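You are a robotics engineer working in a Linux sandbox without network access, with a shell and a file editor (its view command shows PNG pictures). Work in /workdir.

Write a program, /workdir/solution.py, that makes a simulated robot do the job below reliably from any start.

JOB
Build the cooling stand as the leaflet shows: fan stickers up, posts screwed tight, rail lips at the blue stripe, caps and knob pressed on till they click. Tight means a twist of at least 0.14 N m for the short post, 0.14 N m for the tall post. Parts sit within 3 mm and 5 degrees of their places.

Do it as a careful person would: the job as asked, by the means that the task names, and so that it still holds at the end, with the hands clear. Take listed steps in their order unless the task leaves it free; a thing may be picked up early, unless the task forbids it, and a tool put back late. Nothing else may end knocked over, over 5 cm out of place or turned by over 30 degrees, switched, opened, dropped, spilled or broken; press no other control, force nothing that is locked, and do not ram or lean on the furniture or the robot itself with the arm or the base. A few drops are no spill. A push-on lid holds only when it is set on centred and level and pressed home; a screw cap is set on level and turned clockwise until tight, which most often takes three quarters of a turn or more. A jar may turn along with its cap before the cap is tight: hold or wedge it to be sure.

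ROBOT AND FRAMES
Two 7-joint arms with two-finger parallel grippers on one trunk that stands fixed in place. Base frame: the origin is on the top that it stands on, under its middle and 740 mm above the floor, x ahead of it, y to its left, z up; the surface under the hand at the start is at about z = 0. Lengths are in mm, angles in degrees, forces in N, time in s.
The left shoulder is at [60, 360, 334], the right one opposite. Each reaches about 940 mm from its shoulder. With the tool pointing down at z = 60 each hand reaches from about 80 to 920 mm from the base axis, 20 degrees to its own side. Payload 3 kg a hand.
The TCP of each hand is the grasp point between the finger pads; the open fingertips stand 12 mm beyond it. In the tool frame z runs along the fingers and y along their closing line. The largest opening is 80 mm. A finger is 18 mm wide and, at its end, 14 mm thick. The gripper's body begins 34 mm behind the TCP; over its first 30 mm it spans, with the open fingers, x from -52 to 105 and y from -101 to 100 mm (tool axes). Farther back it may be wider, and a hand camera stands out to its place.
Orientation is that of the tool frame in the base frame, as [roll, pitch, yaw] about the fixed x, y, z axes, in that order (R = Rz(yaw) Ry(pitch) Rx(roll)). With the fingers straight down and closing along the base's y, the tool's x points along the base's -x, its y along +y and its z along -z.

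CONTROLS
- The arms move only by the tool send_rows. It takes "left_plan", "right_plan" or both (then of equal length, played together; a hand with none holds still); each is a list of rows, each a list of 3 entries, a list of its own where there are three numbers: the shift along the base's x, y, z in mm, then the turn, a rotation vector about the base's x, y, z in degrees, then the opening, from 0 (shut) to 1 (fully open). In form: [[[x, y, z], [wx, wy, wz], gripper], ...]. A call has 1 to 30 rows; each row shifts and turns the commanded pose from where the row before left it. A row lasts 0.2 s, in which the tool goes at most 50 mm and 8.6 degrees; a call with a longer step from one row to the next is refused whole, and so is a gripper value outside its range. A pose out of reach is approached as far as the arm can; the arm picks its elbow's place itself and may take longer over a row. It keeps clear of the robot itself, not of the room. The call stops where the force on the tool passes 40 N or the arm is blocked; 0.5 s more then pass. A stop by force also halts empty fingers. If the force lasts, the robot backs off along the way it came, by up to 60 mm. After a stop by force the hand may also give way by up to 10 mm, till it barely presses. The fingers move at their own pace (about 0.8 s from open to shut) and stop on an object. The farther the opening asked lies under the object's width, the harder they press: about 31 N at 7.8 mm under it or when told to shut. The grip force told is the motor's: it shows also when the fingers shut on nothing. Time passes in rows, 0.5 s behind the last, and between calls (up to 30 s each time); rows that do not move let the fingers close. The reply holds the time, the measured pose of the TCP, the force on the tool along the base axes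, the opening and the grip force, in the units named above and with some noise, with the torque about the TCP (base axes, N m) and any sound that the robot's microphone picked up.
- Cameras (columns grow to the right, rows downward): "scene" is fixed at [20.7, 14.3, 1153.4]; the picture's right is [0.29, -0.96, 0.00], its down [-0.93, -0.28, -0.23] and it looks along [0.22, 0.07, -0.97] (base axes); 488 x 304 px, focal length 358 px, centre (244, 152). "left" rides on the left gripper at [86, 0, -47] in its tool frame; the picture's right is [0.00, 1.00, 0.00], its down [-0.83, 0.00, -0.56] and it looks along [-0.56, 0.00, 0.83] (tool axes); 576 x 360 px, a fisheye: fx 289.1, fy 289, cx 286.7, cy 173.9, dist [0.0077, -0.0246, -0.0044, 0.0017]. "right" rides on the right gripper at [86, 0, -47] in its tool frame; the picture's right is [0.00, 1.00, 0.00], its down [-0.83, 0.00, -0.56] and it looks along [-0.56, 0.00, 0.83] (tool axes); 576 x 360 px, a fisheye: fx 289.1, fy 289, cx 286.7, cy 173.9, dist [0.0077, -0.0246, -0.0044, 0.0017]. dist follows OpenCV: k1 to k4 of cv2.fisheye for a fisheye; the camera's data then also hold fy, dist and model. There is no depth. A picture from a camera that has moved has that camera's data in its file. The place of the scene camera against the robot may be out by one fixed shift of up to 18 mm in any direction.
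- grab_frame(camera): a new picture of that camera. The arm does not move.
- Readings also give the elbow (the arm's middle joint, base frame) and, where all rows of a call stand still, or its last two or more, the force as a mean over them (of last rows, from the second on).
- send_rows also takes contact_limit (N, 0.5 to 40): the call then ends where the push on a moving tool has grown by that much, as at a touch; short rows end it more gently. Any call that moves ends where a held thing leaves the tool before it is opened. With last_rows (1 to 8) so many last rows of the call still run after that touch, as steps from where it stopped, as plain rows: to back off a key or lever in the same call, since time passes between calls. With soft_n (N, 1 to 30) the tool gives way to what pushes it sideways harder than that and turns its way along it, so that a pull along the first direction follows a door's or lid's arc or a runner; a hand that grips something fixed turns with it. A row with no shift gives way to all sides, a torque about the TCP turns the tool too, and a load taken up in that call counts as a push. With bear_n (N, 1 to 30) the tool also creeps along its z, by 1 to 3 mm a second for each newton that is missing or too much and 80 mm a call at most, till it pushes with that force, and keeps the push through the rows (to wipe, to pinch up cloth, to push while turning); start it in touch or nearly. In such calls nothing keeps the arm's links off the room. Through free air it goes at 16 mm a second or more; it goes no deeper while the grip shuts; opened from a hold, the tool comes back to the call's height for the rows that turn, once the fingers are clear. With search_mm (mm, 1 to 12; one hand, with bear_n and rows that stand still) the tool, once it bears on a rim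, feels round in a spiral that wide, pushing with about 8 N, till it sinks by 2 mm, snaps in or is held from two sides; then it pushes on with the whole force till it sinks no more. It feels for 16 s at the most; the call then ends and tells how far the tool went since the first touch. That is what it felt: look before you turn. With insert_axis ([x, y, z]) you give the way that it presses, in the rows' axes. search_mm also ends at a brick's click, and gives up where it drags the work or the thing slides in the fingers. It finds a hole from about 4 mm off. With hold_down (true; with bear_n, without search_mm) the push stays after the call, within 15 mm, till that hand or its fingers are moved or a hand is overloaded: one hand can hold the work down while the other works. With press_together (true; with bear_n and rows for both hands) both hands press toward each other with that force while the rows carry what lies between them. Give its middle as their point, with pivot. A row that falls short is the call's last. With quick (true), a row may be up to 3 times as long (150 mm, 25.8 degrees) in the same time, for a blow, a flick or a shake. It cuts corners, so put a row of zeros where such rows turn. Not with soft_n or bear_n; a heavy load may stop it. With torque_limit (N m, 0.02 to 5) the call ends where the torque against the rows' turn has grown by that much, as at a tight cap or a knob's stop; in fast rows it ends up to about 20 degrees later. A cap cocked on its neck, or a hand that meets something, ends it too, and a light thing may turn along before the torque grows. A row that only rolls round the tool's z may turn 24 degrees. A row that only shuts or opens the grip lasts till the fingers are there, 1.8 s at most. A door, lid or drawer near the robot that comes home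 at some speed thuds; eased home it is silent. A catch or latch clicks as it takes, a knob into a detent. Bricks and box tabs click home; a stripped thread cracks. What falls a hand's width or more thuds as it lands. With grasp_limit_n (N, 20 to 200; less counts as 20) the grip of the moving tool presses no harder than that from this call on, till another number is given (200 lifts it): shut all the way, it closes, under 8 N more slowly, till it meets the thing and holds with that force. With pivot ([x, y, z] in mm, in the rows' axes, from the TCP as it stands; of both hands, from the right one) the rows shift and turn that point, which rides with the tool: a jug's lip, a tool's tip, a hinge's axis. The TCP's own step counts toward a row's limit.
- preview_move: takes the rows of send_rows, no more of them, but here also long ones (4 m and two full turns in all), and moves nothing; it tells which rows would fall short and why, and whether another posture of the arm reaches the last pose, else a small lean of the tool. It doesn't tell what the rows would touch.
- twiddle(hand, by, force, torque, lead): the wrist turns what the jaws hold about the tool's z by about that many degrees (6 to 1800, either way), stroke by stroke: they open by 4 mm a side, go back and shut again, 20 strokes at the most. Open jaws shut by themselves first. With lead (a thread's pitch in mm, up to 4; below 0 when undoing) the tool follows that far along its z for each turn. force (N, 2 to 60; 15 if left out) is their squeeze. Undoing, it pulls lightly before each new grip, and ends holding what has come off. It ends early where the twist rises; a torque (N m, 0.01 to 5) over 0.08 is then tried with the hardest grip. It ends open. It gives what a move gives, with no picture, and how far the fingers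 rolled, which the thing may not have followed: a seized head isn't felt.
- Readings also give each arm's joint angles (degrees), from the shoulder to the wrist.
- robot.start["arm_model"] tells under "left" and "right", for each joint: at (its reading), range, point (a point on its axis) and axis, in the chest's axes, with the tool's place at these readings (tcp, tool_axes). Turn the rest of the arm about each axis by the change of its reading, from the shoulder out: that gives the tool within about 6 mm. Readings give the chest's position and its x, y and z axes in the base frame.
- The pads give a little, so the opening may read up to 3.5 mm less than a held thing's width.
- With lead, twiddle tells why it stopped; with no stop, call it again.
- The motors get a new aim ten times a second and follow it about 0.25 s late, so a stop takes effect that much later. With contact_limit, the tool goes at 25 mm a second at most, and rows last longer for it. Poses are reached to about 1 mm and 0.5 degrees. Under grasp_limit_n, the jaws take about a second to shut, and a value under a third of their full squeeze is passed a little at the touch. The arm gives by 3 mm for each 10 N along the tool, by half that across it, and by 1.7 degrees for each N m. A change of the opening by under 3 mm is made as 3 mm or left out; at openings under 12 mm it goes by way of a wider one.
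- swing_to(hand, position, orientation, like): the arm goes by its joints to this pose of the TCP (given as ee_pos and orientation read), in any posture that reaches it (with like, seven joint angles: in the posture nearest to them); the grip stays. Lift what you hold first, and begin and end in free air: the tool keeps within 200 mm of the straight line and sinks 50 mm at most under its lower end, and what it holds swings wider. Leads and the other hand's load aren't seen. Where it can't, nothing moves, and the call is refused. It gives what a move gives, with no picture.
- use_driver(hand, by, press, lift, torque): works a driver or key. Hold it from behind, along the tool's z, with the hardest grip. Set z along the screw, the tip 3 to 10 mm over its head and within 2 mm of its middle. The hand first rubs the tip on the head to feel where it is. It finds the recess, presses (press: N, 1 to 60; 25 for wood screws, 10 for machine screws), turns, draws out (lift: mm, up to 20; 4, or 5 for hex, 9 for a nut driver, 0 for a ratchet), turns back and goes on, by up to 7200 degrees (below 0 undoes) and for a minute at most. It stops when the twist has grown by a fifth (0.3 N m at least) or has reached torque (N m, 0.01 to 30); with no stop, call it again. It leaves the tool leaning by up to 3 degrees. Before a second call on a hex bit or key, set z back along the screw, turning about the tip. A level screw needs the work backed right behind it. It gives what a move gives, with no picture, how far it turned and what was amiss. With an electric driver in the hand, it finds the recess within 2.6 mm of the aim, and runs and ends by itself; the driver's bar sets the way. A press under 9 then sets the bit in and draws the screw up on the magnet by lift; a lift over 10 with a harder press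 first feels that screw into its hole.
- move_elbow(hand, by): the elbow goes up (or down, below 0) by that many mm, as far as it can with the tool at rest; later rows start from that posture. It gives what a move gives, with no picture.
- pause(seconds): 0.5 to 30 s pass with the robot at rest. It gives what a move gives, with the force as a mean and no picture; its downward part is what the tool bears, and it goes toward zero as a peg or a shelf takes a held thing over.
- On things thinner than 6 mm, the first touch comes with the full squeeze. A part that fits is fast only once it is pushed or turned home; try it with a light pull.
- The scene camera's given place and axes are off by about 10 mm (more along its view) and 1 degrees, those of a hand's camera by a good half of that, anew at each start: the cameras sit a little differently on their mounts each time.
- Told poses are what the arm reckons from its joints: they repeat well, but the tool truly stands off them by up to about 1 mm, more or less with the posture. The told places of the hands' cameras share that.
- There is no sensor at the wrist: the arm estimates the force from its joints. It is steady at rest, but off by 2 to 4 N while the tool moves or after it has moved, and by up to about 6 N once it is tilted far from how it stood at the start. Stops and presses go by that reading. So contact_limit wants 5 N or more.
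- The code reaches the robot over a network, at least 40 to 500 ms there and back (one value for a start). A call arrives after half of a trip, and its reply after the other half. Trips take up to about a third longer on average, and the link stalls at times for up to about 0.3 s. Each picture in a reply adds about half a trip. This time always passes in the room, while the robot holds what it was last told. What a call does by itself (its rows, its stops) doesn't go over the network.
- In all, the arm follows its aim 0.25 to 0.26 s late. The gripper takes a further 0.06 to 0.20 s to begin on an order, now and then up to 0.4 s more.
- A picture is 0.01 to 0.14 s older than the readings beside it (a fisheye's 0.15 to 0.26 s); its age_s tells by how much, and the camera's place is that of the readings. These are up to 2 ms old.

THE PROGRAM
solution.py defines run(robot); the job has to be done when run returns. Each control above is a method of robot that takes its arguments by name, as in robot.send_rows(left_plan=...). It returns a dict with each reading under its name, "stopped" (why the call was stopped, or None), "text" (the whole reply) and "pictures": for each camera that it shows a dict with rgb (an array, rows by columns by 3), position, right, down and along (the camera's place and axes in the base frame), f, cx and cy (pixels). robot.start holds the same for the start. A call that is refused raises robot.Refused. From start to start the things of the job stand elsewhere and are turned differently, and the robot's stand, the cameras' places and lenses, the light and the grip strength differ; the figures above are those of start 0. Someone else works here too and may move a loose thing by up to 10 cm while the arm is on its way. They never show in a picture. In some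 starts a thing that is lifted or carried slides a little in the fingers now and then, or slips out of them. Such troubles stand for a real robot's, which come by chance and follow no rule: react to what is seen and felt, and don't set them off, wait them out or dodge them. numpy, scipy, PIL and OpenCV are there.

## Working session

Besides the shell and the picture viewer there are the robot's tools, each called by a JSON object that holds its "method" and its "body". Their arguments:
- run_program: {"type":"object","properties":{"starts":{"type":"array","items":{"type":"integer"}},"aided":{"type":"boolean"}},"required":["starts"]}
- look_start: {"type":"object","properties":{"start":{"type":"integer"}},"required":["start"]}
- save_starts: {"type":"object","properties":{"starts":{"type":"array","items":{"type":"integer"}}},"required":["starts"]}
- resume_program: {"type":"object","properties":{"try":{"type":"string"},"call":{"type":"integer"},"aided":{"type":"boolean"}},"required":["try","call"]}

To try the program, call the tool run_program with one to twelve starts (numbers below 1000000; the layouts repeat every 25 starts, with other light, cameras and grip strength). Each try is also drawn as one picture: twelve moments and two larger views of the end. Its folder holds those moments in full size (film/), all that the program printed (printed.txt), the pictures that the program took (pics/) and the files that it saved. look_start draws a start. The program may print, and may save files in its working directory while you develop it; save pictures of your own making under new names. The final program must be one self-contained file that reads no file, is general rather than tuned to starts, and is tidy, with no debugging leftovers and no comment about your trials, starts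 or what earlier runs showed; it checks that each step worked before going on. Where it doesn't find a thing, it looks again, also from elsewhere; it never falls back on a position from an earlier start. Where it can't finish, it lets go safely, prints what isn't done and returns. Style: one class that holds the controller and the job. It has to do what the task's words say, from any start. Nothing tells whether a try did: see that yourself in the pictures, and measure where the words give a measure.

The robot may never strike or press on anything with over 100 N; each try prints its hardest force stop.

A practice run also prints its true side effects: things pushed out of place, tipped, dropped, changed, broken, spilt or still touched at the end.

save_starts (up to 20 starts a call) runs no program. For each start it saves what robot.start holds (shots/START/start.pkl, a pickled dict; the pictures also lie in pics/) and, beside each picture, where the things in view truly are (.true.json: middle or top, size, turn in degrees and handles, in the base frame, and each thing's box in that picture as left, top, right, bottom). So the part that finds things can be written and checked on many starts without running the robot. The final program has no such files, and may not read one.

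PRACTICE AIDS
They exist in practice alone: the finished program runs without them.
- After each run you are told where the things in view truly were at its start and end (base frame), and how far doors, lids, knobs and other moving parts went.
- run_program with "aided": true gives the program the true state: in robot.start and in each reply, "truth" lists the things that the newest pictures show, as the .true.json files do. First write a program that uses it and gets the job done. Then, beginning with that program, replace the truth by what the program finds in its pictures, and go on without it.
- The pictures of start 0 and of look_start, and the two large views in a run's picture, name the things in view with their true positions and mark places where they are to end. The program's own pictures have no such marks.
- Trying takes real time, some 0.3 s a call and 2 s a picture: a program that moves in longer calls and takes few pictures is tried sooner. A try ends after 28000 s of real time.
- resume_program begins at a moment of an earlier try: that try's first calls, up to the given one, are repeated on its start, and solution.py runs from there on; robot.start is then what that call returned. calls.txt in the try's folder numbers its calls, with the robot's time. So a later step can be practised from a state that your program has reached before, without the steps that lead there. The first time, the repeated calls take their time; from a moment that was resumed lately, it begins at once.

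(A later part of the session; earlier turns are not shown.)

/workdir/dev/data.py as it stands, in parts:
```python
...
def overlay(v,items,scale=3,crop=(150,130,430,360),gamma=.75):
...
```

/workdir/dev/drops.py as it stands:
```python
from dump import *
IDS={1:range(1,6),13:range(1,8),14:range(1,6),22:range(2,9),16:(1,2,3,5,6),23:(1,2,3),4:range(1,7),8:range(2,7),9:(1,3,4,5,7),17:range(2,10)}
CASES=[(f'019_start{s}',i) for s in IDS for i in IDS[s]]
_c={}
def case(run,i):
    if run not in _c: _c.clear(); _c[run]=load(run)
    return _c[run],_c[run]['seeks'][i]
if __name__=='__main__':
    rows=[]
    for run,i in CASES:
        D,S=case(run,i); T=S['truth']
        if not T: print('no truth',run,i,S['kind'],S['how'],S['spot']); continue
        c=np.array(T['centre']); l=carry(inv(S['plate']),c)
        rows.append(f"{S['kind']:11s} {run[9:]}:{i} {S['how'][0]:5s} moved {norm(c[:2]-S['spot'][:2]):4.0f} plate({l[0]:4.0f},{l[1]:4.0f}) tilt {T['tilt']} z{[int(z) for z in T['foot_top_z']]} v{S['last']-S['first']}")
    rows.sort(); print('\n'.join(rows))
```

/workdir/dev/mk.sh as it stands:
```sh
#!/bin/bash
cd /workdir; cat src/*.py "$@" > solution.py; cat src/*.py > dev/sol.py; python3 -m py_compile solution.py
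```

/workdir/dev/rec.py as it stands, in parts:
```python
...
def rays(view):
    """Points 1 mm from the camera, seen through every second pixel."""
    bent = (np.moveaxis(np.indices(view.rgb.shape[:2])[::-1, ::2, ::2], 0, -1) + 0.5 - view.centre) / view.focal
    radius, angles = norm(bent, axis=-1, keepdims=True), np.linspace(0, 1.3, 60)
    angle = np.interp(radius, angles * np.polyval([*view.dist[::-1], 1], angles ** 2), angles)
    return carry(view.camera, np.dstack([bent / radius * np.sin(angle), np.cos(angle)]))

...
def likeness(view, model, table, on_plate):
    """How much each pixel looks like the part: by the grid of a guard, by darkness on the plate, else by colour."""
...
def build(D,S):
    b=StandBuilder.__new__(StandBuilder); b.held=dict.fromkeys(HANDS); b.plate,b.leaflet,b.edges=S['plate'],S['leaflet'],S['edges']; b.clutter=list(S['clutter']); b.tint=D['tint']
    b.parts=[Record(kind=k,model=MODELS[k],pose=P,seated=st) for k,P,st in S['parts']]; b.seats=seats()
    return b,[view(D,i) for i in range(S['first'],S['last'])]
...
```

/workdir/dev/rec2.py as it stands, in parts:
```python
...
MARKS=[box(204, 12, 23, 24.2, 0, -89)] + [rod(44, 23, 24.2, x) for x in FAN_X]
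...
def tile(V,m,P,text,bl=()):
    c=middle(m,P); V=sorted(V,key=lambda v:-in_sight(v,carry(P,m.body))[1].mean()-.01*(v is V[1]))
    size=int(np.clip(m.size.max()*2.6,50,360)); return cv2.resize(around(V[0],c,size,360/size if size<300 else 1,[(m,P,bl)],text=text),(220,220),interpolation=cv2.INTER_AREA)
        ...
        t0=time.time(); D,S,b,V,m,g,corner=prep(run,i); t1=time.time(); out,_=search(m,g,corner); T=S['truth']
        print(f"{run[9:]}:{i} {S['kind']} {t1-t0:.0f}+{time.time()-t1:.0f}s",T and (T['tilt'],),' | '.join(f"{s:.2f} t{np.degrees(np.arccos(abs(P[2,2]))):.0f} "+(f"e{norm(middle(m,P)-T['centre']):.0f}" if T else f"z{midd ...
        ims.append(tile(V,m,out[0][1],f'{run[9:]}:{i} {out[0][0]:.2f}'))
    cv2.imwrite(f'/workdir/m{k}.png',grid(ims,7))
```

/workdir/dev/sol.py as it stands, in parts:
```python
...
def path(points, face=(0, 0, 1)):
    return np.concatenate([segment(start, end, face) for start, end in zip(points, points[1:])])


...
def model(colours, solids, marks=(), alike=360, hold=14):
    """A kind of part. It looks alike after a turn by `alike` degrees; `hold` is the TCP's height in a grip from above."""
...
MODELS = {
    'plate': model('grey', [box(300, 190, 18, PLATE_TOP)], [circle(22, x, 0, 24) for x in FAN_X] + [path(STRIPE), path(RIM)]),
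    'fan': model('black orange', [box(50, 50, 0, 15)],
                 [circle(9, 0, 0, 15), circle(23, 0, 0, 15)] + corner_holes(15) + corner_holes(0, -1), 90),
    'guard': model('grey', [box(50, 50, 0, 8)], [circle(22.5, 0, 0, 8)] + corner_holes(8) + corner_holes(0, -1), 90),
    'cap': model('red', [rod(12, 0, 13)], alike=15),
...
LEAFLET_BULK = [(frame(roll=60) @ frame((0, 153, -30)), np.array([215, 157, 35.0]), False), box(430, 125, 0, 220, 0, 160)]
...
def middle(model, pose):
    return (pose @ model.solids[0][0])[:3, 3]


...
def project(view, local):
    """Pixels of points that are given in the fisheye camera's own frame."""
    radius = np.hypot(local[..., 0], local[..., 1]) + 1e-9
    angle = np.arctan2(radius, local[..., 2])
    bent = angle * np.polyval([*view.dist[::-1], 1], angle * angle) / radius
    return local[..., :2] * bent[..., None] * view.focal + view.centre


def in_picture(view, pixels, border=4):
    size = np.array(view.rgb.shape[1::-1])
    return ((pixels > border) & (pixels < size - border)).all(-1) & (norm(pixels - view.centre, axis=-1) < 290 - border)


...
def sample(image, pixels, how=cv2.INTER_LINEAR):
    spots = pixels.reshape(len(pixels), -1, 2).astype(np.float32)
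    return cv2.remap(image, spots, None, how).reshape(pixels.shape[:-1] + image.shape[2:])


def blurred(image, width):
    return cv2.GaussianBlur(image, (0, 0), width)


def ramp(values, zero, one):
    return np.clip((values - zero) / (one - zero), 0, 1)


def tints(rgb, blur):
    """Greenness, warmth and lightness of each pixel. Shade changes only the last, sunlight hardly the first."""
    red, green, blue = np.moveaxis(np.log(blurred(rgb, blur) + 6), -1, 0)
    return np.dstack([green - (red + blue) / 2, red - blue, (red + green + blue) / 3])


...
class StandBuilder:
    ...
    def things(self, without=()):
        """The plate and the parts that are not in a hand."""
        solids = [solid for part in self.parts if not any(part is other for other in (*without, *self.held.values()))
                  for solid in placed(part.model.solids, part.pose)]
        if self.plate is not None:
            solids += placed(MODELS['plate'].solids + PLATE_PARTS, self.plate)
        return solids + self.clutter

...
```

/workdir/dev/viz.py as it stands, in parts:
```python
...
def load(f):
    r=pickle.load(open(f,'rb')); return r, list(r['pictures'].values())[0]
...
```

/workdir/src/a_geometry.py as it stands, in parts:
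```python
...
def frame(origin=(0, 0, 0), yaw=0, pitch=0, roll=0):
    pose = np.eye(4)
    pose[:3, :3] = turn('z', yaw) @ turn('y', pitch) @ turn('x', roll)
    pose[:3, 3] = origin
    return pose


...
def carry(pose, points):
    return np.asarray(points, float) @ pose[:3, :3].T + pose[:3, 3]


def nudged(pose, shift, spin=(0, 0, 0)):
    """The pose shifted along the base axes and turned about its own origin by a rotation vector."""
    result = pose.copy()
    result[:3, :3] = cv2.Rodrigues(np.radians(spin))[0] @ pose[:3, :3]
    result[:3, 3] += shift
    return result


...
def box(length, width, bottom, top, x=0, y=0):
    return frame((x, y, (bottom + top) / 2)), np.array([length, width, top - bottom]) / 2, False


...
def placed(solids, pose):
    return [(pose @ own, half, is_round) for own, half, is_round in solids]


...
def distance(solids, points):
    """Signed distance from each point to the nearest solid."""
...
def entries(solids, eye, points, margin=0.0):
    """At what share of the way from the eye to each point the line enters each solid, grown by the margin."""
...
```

```bash
cd /workdir && cat dev/dump.py
ls /tmp/occ_* | wc -l; ls runs | tail -30 | tr '\n' ' '; free -m
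```

```text
import sys,time; sys.path.insert(0,'/workdir/dev')
import numpy as np, pickle, cv2
from sol import *
from viz import grid
np.set_printoptions(suppress=True,precision=1,linewidth=190)
def load(run): return pickle.load(open(f'/workdir/runs/{run}/dump.pkl','rb'))
def view(D,i,full=True):
    v=Record(**D['views'][i]); v.rgb=cv2.imdecode(v.rgb,1).astype(np.float32)
    if full: v.colours,v.gradients=colour_maps(v.rgb,D['tint'][v.hand]),gradients(v.rgb)
    return v
def overlay(v,items=(),scale=1,crop=None,gamma=.7,text=None):
    im=(255*(np.clip(v.rgb[:,:,::-1],0,255)/255)**gamma).astype(np.uint8)
    im=cv2.resize(im,None,fx=scale,fy=scale,interpolation=cv2.INTER_CUBIC)
    for m,P,bl in items:
        e=seen_edges(v,v.camera,m,P,bl)
        for p in project(v,carry(inv(v.camera)@P,e[:,0])): cv2.circle(im,tuple(np.round(((p+.5)*scale-.5)*4).astype(int)),2,(0,255,255),-1,shift=2)
    if crop: im=im[int(crop[1]*scale):int(crop[3]*scale),int(crop[0]*scale):int(crop[2]*scale)]
    im=im[::-1,::-1].copy(); cv2.putText(im,text or f'v{v.n}',(4,im.shape[0]-6),0,.5,(0,255,255),1); return im
def around(v,point,size,scale,items=(),text=None):
    c=project(v,carry(inv(v.camera),np.array(point,float))); x=int(np.clip(c[0]-size/2,0,576-size)); y=int(np.clip(c[1]-size/2,0,360-size))
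    return overlay(v,items,scale,(x,y,x+size,y+size),text=text)
if __name__=='__main__':
    # dump.py cols mode run:i,j run:k   mode: full | hand, + for overlays
    ims=[]; mode=sys.argv[2]
    for a in sys.argv[3:]:
        run,ids=a.split(':'); D=load(run)
        for i in map(int,ids.split(',')):
            v=view(D,i,False); it=[(MODELS[f[2]],f[7],f[6]) for f in D['fits'] if f[1]==[i]] if '+' in mode else []
            ims.append(overlay(v,it,1.5,(150,130,430,360)) if 'hand' in mode else overlay(v,it,.75 if 'small' in mode else 1))
    cv2.imwrite('/workdir/m.png',grid(ims,int(sys.argv[1])))
56
019_start23 019_start3 019_start4 019_start8 019_start9 020_start10 020_start12 020_start18 020_start2 020_start5 020_start7 021_start0 021_start11 021_start15 021_start19 021_start20 021_start21 021_start24 021_start3 021_start6 022_start11 022_start15 022_start20 023_start11 023_start20 024_start23 024_start24 024_start3 024_start8 025_start15                total        used        free      shared  buff/cache   available
Mem:            3984         329        3239          13         645        3655
Swap:              0           0           0
```

```bash
cd /workdir && bash dev/mk.sh dev/dbg.py && cat > dev/rec3.py <<'E'
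from rec import *
from scipy.stats import qmc
from rec2 import tile, MARKS
import os
def evidence(b, view, model, table):
    solids = placed(MODELS['plate'].solids + MARKS, b.plate) + b.things() + placed(LEAFLET_BULK[:1], b.leaflet) + view.blockers + [box(3000,3000,-50,0)]
    hits = np.vstack([entries(solids, view.camera[:3, 3], rows, 0.5).astype(np.float32) for rows in np.array_split(rays(view), 12)])
    depth, first = (x.repeat(2, 0).repeat(2, 1) for x in (hits.min(-1), hits.argmin(-1)))
    on_plate = np.float32((first == 0) & (depth < np.inf))
    fresh = cv2.erode(np.maximum(on_plate, first == len(solids) - 1), None)
    return np.dstack([likeness(view, model, table, on_plate) * (0.6 + 0.4 * fresh), np.minimum(depth, 2000)]).astype(np.float32)

def skin(model, count=160):
    """Points spread evenly over a model's surface, from its middle, and their normals."""
    points = qmc.scale(qmc.Halton(3, seed=0).random(6000), model.hull.min(0) - 1, model.hull.max(0) + 1)
    points = points[np.abs(distance(model.solids, points)) < 0.4][:count]
    normals = np.stack([distance(model.solids, points + step) - distance(model.solids, points - step) for step in np.eye(3) / 20], -1)
    return points - middle(model, np.eye(4)), normals * 10

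def shown(view, points):
    local = carry(inv(view.camera), points)
    pixels = project(view, local)
    like, depth = np.moveaxis(sample(view.layer, pixels), -1, 0)
    return like, in_picture(view, pixels) & (norm(local, axis=-1) < depth + 2)

def rater(views, model):
    points, normals = skin(model)
    def rate(spots, turns):
        axes = turns.as_matrix().transpose(0, 2, 1)
        body, out, total = points @ axes + spots[:, None], normals @ axes, 0
        for view in views:
            way = view.camera[:3, 3] - spots
            facing = np.maximum(out @ (way / norm(way, axis=1, keepdims=True))[..., None], 0)[..., 0]
            like, seen = shown(view, body)
            total = total + (facing * seen * (like - LEVEL)).mean(1)
        return total * 4 / (1 - LEVEL) / len(views)
    return rate
LEVEL = 0.45
def seeds(views, spot):
    grid = np.array([*spot[:2], 0]) + np.moveaxis(np.mgrid[-270:271:4, -270:271:4, 4:110:4], 0, -1).reshape(136, -1, 3)
    votes = np.array([shown(view, grid) for view in views])
    return grid.reshape(-1, 3), ((votes[:, 0] * votes[:, 1]).sum(0) / (votes[:, 1].sum(0) + 0.5)).ravel()

def search(views, model, spot, count=3, N=4000, K=60, IT=150):
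    chance, rate = np.random.default_rng(0), rater(views, model)
    grid, odds = seeds(views, spot)
    cells = np.argsort(odds)[-2000:]
    odds = odds[cells] ** 6 + 1e-9
    spots = grid[chance.choice(cells, N, p=odds / odds.sum())]
    faces = Rotation.create_group('O')
    turns = Rotation.from_rotvec(chance.normal(0, 1, (N, 3)) * np.c_[[chance.uniform(0, .7, N) ** 2] * 2 + [np.full(N, 3)]].T * [1,1,0]) * Rotation.from_euler('z', chance.uniform(0, 7, (N,1))) * faces[chance.integers(24, size=N)]
    scores = np.concatenate([rate(spots[i:i+1000], turns[i:i+1000]) for i in range(0,N,1000)])
    best = np.argsort(-scores)[:K]
    spots, turns, scores = spots[best], turns[best], scores[best]
    for width in np.geomspace(8, 0.8, IT):
        size = width * chance.uniform(0, 1, (len(spots), 1))
        shift = chance.normal(0, 1, spots.shape) * size * np.maximum(model.size / 50, 1) * (chance.uniform(0,1,spots.shape)<.5)
        spin = chance.normal(0, 1, spots.shape) * size / (np.maximum(np.roll(model.size, 1), np.roll(model.size, 2)) / 2) * (chance.uniform(0,1,spots.shape)<.5)
        tried = spots + turns.apply(shift), turns * Rotation.from_rotvec(spin)
        rates = rate(*tried); better = rates > scores
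        scores = np.maximum(scores, rates); spots = np.where(better[:, None], tried[0], spots); turns = Rotation.from_quat(np.where(better[:, None], tried[1].as_quat(), turns.as_quat()))
    out, centre = [], middle(model, np.eye(4))
    for i in np.argsort(-scores):
        pose = nudged(np.eye(4), spots[i], turns[i].as_rotvec(degrees=True)) @ frame(-centre)
        if len(out) < count and scores[i] > 0.5 * scores.max() and all(distance(placed(model.solids, o), carry(pose, model.hull)).max() > 6 for _, o in out):
            out.append((scores[i], pose))
    return out, lambda P: rate(middle(model,P)[None], Rotation.from_matrix(P[None,:3,:3]))[0]
def prep(run,i):
    D,S=case(run,i); b,V=build(D,S); m=MODELS[S['kind']]; f=f'/tmp/lay_{run}_{i}.npy'
    if not os.path.exists(f): np.save(f,np.array([evidence(b,v,m,D['tint'][v.hand]) for v in V]).astype(np.float16))
    for v,l in zip(V,np.load(f)): v.layer=l.astype(np.float32)
    return D,S,b,V,m
if __name__=='__main__':
    ims=[]; k=int(sys.argv[1])
    for run,i in CASES[k::2]:
        t0=time.time(); D,S,b,V,m=prep(run,i); t1=time.time(); out,_=search(V,m,S['spot']); T=S['truth']
        print(f"{run[9:]}:{i} {S['kind']} {t1-t0:.0f}+{time.time()-t1:.0f}s",T and (T['tilt'],),' | '.join(f"{s:.2f} t{np.degrees(np.arccos(abs(P[2,2]))):.0f} "+(f"e{norm(middle(m,P)-T['centre']):.0f}" if T else f"z{middle(m,P)[2]:.0f}") for s,P in out),flush=True)
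        ims.append(tile(V,m,out[0][1],f'{run[9:]}:{i} {out[0][0]:.2f}'))
    cv2.imwrite(f'/workdir/m{k}.png',grid(ims,7))
E
cd dev; export OMP_NUM_THREADS=1 OPENBLAS_NUM_THREADS=1; (python3 rec3.py 0 > /tmp/r0.txt 2>&1 & python3 rec3.py 1 > /tmp/r1.txt 2>&1; wait); cat /tmp/r0.txt /tmp/r1.txt
```

```text
1:1 fan 2+2s (0,) 0.77 t36 e10 | 0.76 t27 e12 | 0.73 t45 e12
1:3 guard 2+2s None 0.93 t10 z26 | 0.92 t5 z21 | 0.91 t8 z22
1:5 knob 2+1s None 0.59 t71 z8 | 0.58 t82 z4 | 0.54 t87 z6
13:2 fan 2+2s None 0.53 t5 z5 | 0.52 t4 z4 | 0.52 t18 z6
13:4 guard 2+2s (0,) 0.63 t12 e4 | 0.62 t7 e3 | 0.61 t8 e2
13:6 plain rail 3+2s (162,) 1.00 t4 e10 | 0.97 t9 e12 | 0.95 t5 e64
14:1 fan 3+2s (180,) 1.13 t13 e3 | 1.12 t6 e5 | 1.10 t13 e3
14:3 lipped rail 3+2s (97,) 0.91 t85 e6 | 0.80 t85 e7 | 0.80 t85 e4
14:5 knob 3+2s None 0.73 t89 z6
22:3 guard 1+1s None 1.26 t10 z-0 | 1.25 t4 z4 | 1.24 t5 z1
22:5 short post 3+2s None 0.74 t1 z43 | 0.68 t4 z45 | 0.66 t0 z36
22:7 plain rail 3+2s None 0.11 t24 z76 | 0.10 t75 z-62 | 0.09 t7 z86
16:1 fan 3+2s (126,) 0.37 t82 e306 | 0.36 t90 e286 | 0.36 t76 e271
16:3 guard 2+2s None 0.67 t24 z1 | 0.67 t7 z0 | 0.66 t5 z-0
16:6 knob 3+2s None 0.57 t60 z8 | 0.53 t55 z4 | 0.51 t12 z2
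23:2 guard 2+2s (180,) 0.88 t10 e4 | 0.87 t9 e1 | 0.85 t2 e3
4:1 fan 3+2s (0,) 1.03 t9 e3 | 1.00 t12 e3 | 1.00 t20 e4
4:3 guard 2+2s None 0.33 t8 z52 | 0.33 t11 z50 | 0.32 t17 z52
4:5 plain rail 2+2s (87,) 0.99 t5 e6 | 0.98 t79 e2 | 0.95 t76 e4
8:2 fan 2+2s (18,) 1.15 t7 e11 | 1.15 t11 e8 | 1.15 t8 e13
8:4 guard 2+2s (0,) 0.65 t12 e3 | 0.64 t10 e3 | 0.64 t16 e5
8:6 knob 2+2s None 0.56 t85 z5 | 0.52 t90 z12 | 0.51 t88 z9
9:3 guard 2+2s (9,) 0.38 t27 e2 | 0.37 t15 e2 | 0.36 t25 e0
9:5 lipped rail 2+2s (137,) 0.92 t16 e5 | 0.86 t45 e6 | 0.84 t20 e4
17:2 cap 3+2s (90,) 0.54 t90 e1 | 0.46 t45 e3
17:4 cap 2+2s (87,) 0.59 t80 e1 | 0.54 t86 e5
17:6 knob 2+2s None 0.61 t89 z29 | 0.56 t84 z17 | 0.56 t80 z23
17:8 tall post 2+2s None 0.62 t74 z-1 | 0.62 t73 z4 | 0.61 t88 z11
1:2 guard 2+2s None 1.29 t6 z5 | 1.27 t13 z3 | 1.27 t13 z2
1:4 lipped rail 2+2s None 0.63 t55 z38 | 0.61 t50 z38 | 0.61 t21 z40
13:1 fan 2+2s None 0.96 t10 z2 | 0.96 t11 z9 | 0.94 t20 z7
13:3 guard 2+2s (180,) 1.04 t9 e4 | 1.04 t19 e5 | 1.04 t4 e4
13:5 lipped rail 2+2s (0,) 1.02 t6 e9 | 0.99 t8 e9 | 0.99 t0 e7
13:7 knob 3+2s None 0.40 t88 z31 | 0.36 t82 z26 | 0.36 t84 z20
14:2 guard 3+2s (161,) 1.02 t25 e4 | 1.00 t28 e5 | 0.99 t24 e5
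14:4 plain rail 2+2s (29,) 0.25 t62 e399 | 0.24 t54 e405 | 0.22 t57 e396
22:2 guard 2+2s (0,) 1.14 t5 e5 | 1.14 t6 e4 | 1.13 t14 e6
22:4 guard 3+2s None 1.01 t7 z27 | 0.99 t6 z28 | 0.99 t4 z31
22:6 tall post 3+2s None 0.54 t47 z32 | 0.51 t42 z28 | 0.51 t60 z26
22:8 knob 3+2s None 0.35 t77 z33 | 0.26 t88 z29
16:2 guard 2+2s None 0.28 t19 z-1 | 0.27 t12 z-1 | 0.27 t5 z-2
16:5 plain rail 3+2s None 0.82 t13 z32 | 0.82 t5 z31 | 0.81 t9 z31
23:1 guard 2+2s (9,) 0.34 t17 e5 | 0.32 t22 e3 | 0.32 t14 e4
23:3 plain rail 3+2s (0,) 0.92 t1 e3 | 0.81 t6 e9 | 0.81 t1 e21
4:2 fan 3+2s (0,) 0.85 t3 e6 | 0.80 t8 e8 | 0.79 t32 e12
4:4 guard 2+2s (23,) 1.02 t27 e4 | 0.99 t29 e4 | 0.98 t29 e5
4:6 knob 2+2s None 0.36 t85 z24 | 0.34 t85 z29 | 0.34 t87 z17
8:3 guard 2+2s (0,) 1.08 t11 e5 | 1.07 t7 e4 | 1.06 t10 e1
8:5 plain rail 2+2s (91,) 0.73 t86 e3 | 0.71 t83 e5 | 0.68 t1 e7
9:1 fan 3+2s (180,) 0.70 t23 e5 | 0.68 t34 e6 | 0.64 t33 e4
9:4 guard 2+2s (0,) 1.34 t7 e3 | 1.33 t4 e4 | 1.32 t5 e1
9:7 knob 3+2s None 0.79 t81 z10 | 0.68 t76 z9
17:3 cap 3+2s (90,) 0.85 t88 e1
17:5 cap 2+2s (0,) 0.54 t5 e5 | 0.48 t20 e1
17:7 short post 2+1s (90,) 0.94 t83 e10 | 0.91 t70 e6 | 0.90 t68 e5
17:9 lipped rail 2+2s (73,) 0.61 t73 e7 | 0.56 t74 e8 | 0.54 t84 e9
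```

```bash
cd /workdir/dev && cat > ev.py <<'E'
from rec3 import *
ims=[]
for a in sys.argv[1:]:
    s,i=map(int,a.split(':')); D,S,b,V,m=prep(f'019_start{s}',i)
    f=lambda im: cv2.resize(im,None,fx=.52,fy=.52,interpolation=cv2.INTER_AREA)
    V=(V+V)[:5]
    ims+=[f(overlay(v,text=f'{a} {S["kind"]}')) for v in V]+[f(np.uint8(np.dstack([v.layer[...,0]]*3)*255)[::-1,::-1].copy()) for v in V]
cv2.imwrite('/workdir/m.png',grid(ims,5))
E
python3 ev.py 16:1 14:4 22:7 1:1
```

```text
(no output)
```

View /workdir/m.png

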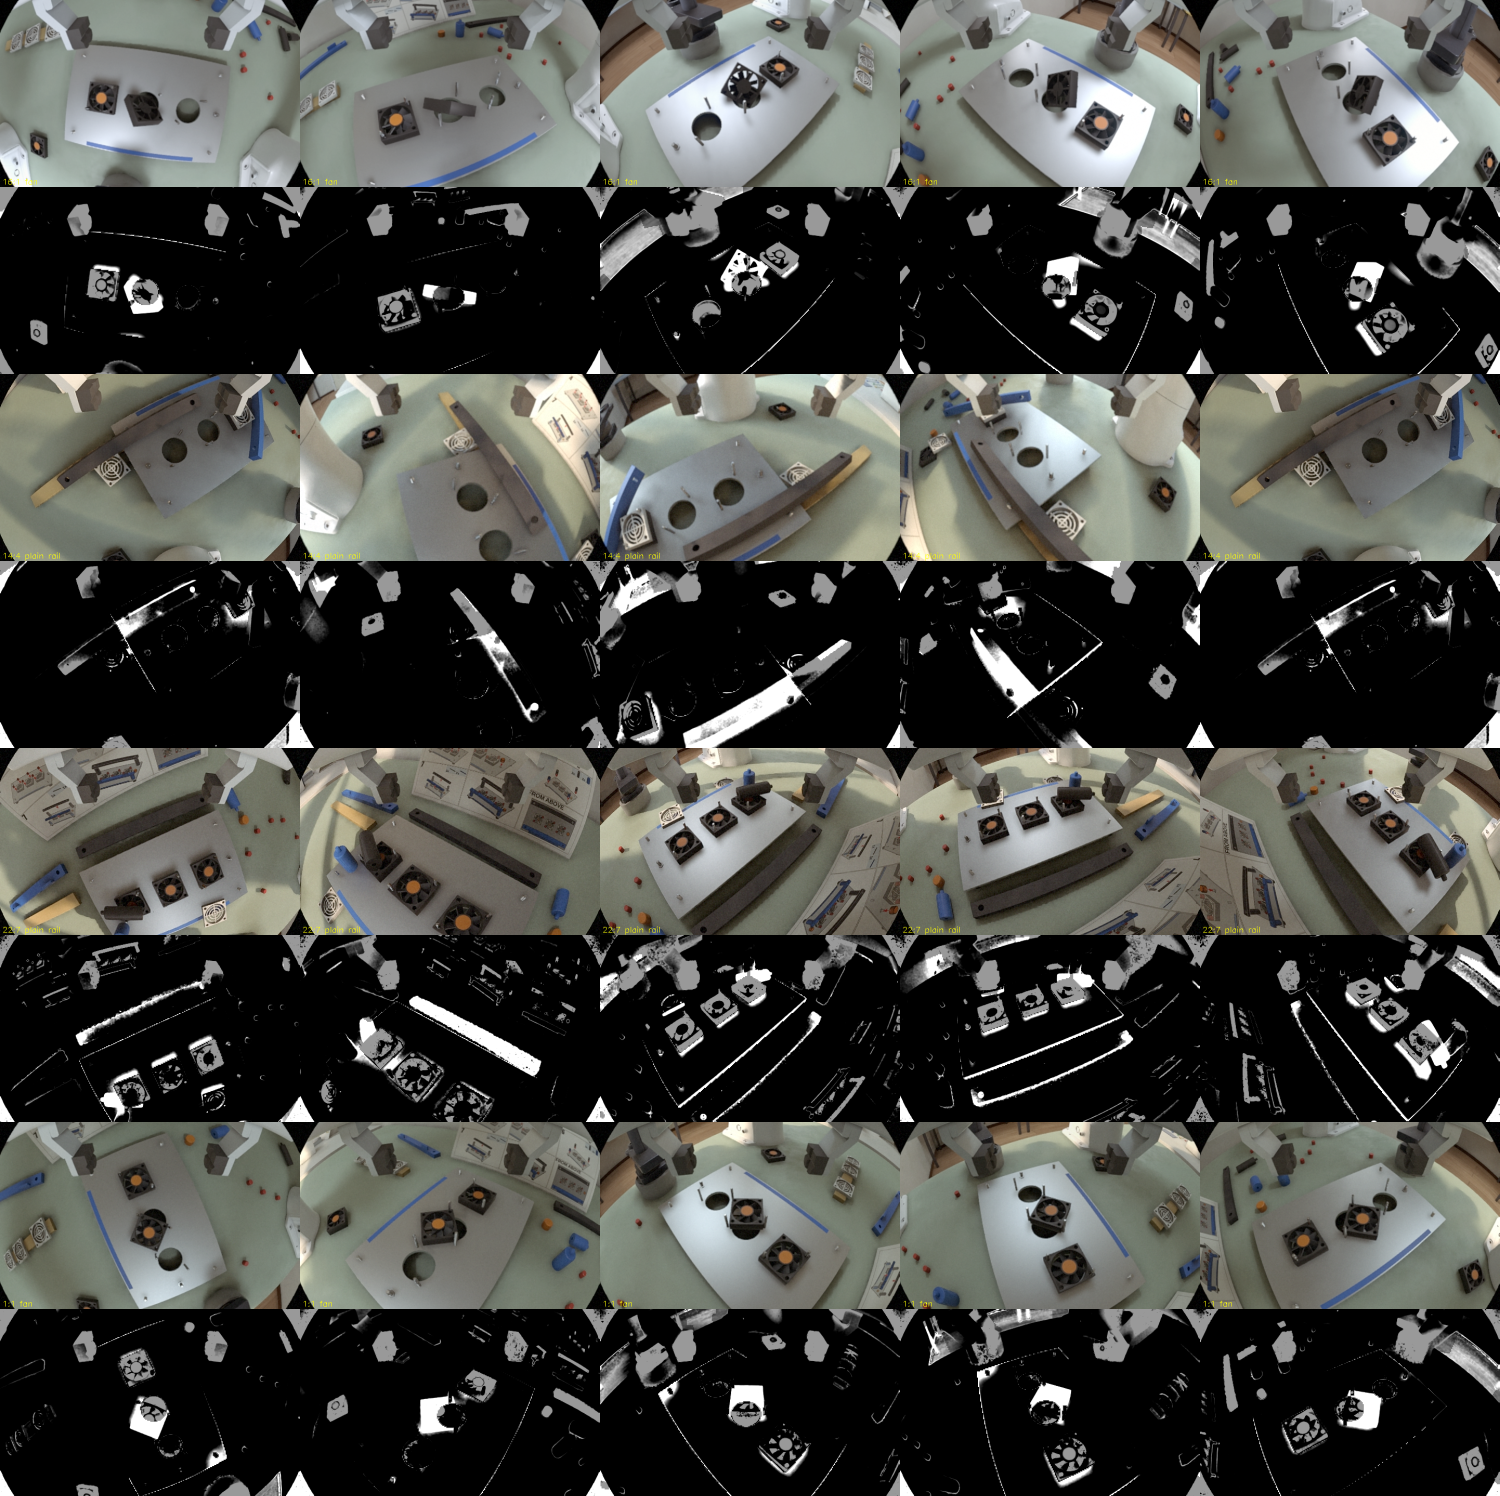

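```bash
cd /workdir/dev && python3 - <<'E'
s=open('rec3.py').read()
a=s.index('def evidence'); b=s.index('def skin')
s=s[:a]+'''def darkness(view, ground, step):
    """How much darker each pixel is than the bare ground round it."""
    light = tints(view.rgb, 0.9)[..., 2]
    shade = light - np.median(light[ground]) if ground.any() else 0 * light
    for _ in range(3):
        weight = ground * (shade > -step) * (shade < 2 * step) + np.float32(1e-4)
        shade = light - blurred(light * weight, 30) / blurred(weight, 30)
    return ramp(-shade, step, 2.5 * step)

def evidence(b, view, model, table):
    solids = [box(3000,3000,-50,0)] + placed(MODELS['plate'].solids + MARKS, b.plate) + b.things() + placed(LEAFLET_BULK[:1], b.leaflet) + view.blockers
    hits = np.vstack([entries(solids, view.camera[:3, 3], rows, 0.5).astype(np.float32) for rows in np.array_split(rays(view), 12)])
    depth, first, over_plate = (x.repeat(2, 0).repeat(2, 1) for x in (hits.min(-1), hits.argmin(-1), hits[..., 1] < np.inf))
    colours = dict(view.colours)
    dark = np.where(over_plate, darkness(view, first == 1, 0.14), darkness(view, first == 0, 0.28))
    colours['black'] = dark * (1 - colours['blue']) * (1 - colours['red'])
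    like = likeness(view, model, table, None) if model is MODELS['guard'] else np.minimum(sum(colours[name] for name in model.colours), 1)
    return np.dstack([like * (0.6 + 0.4 * cv2.erode(np.float32(first < 2), None)), np.minimum(depth, 2000)]).astype(np.float32)

'''+s[b:]
open('rec3.py','w').write(s)
E
rm /tmp/lay_*; python3 ev.py 16:1 14:4 22:7 13:2
```

```text
(no output)
```

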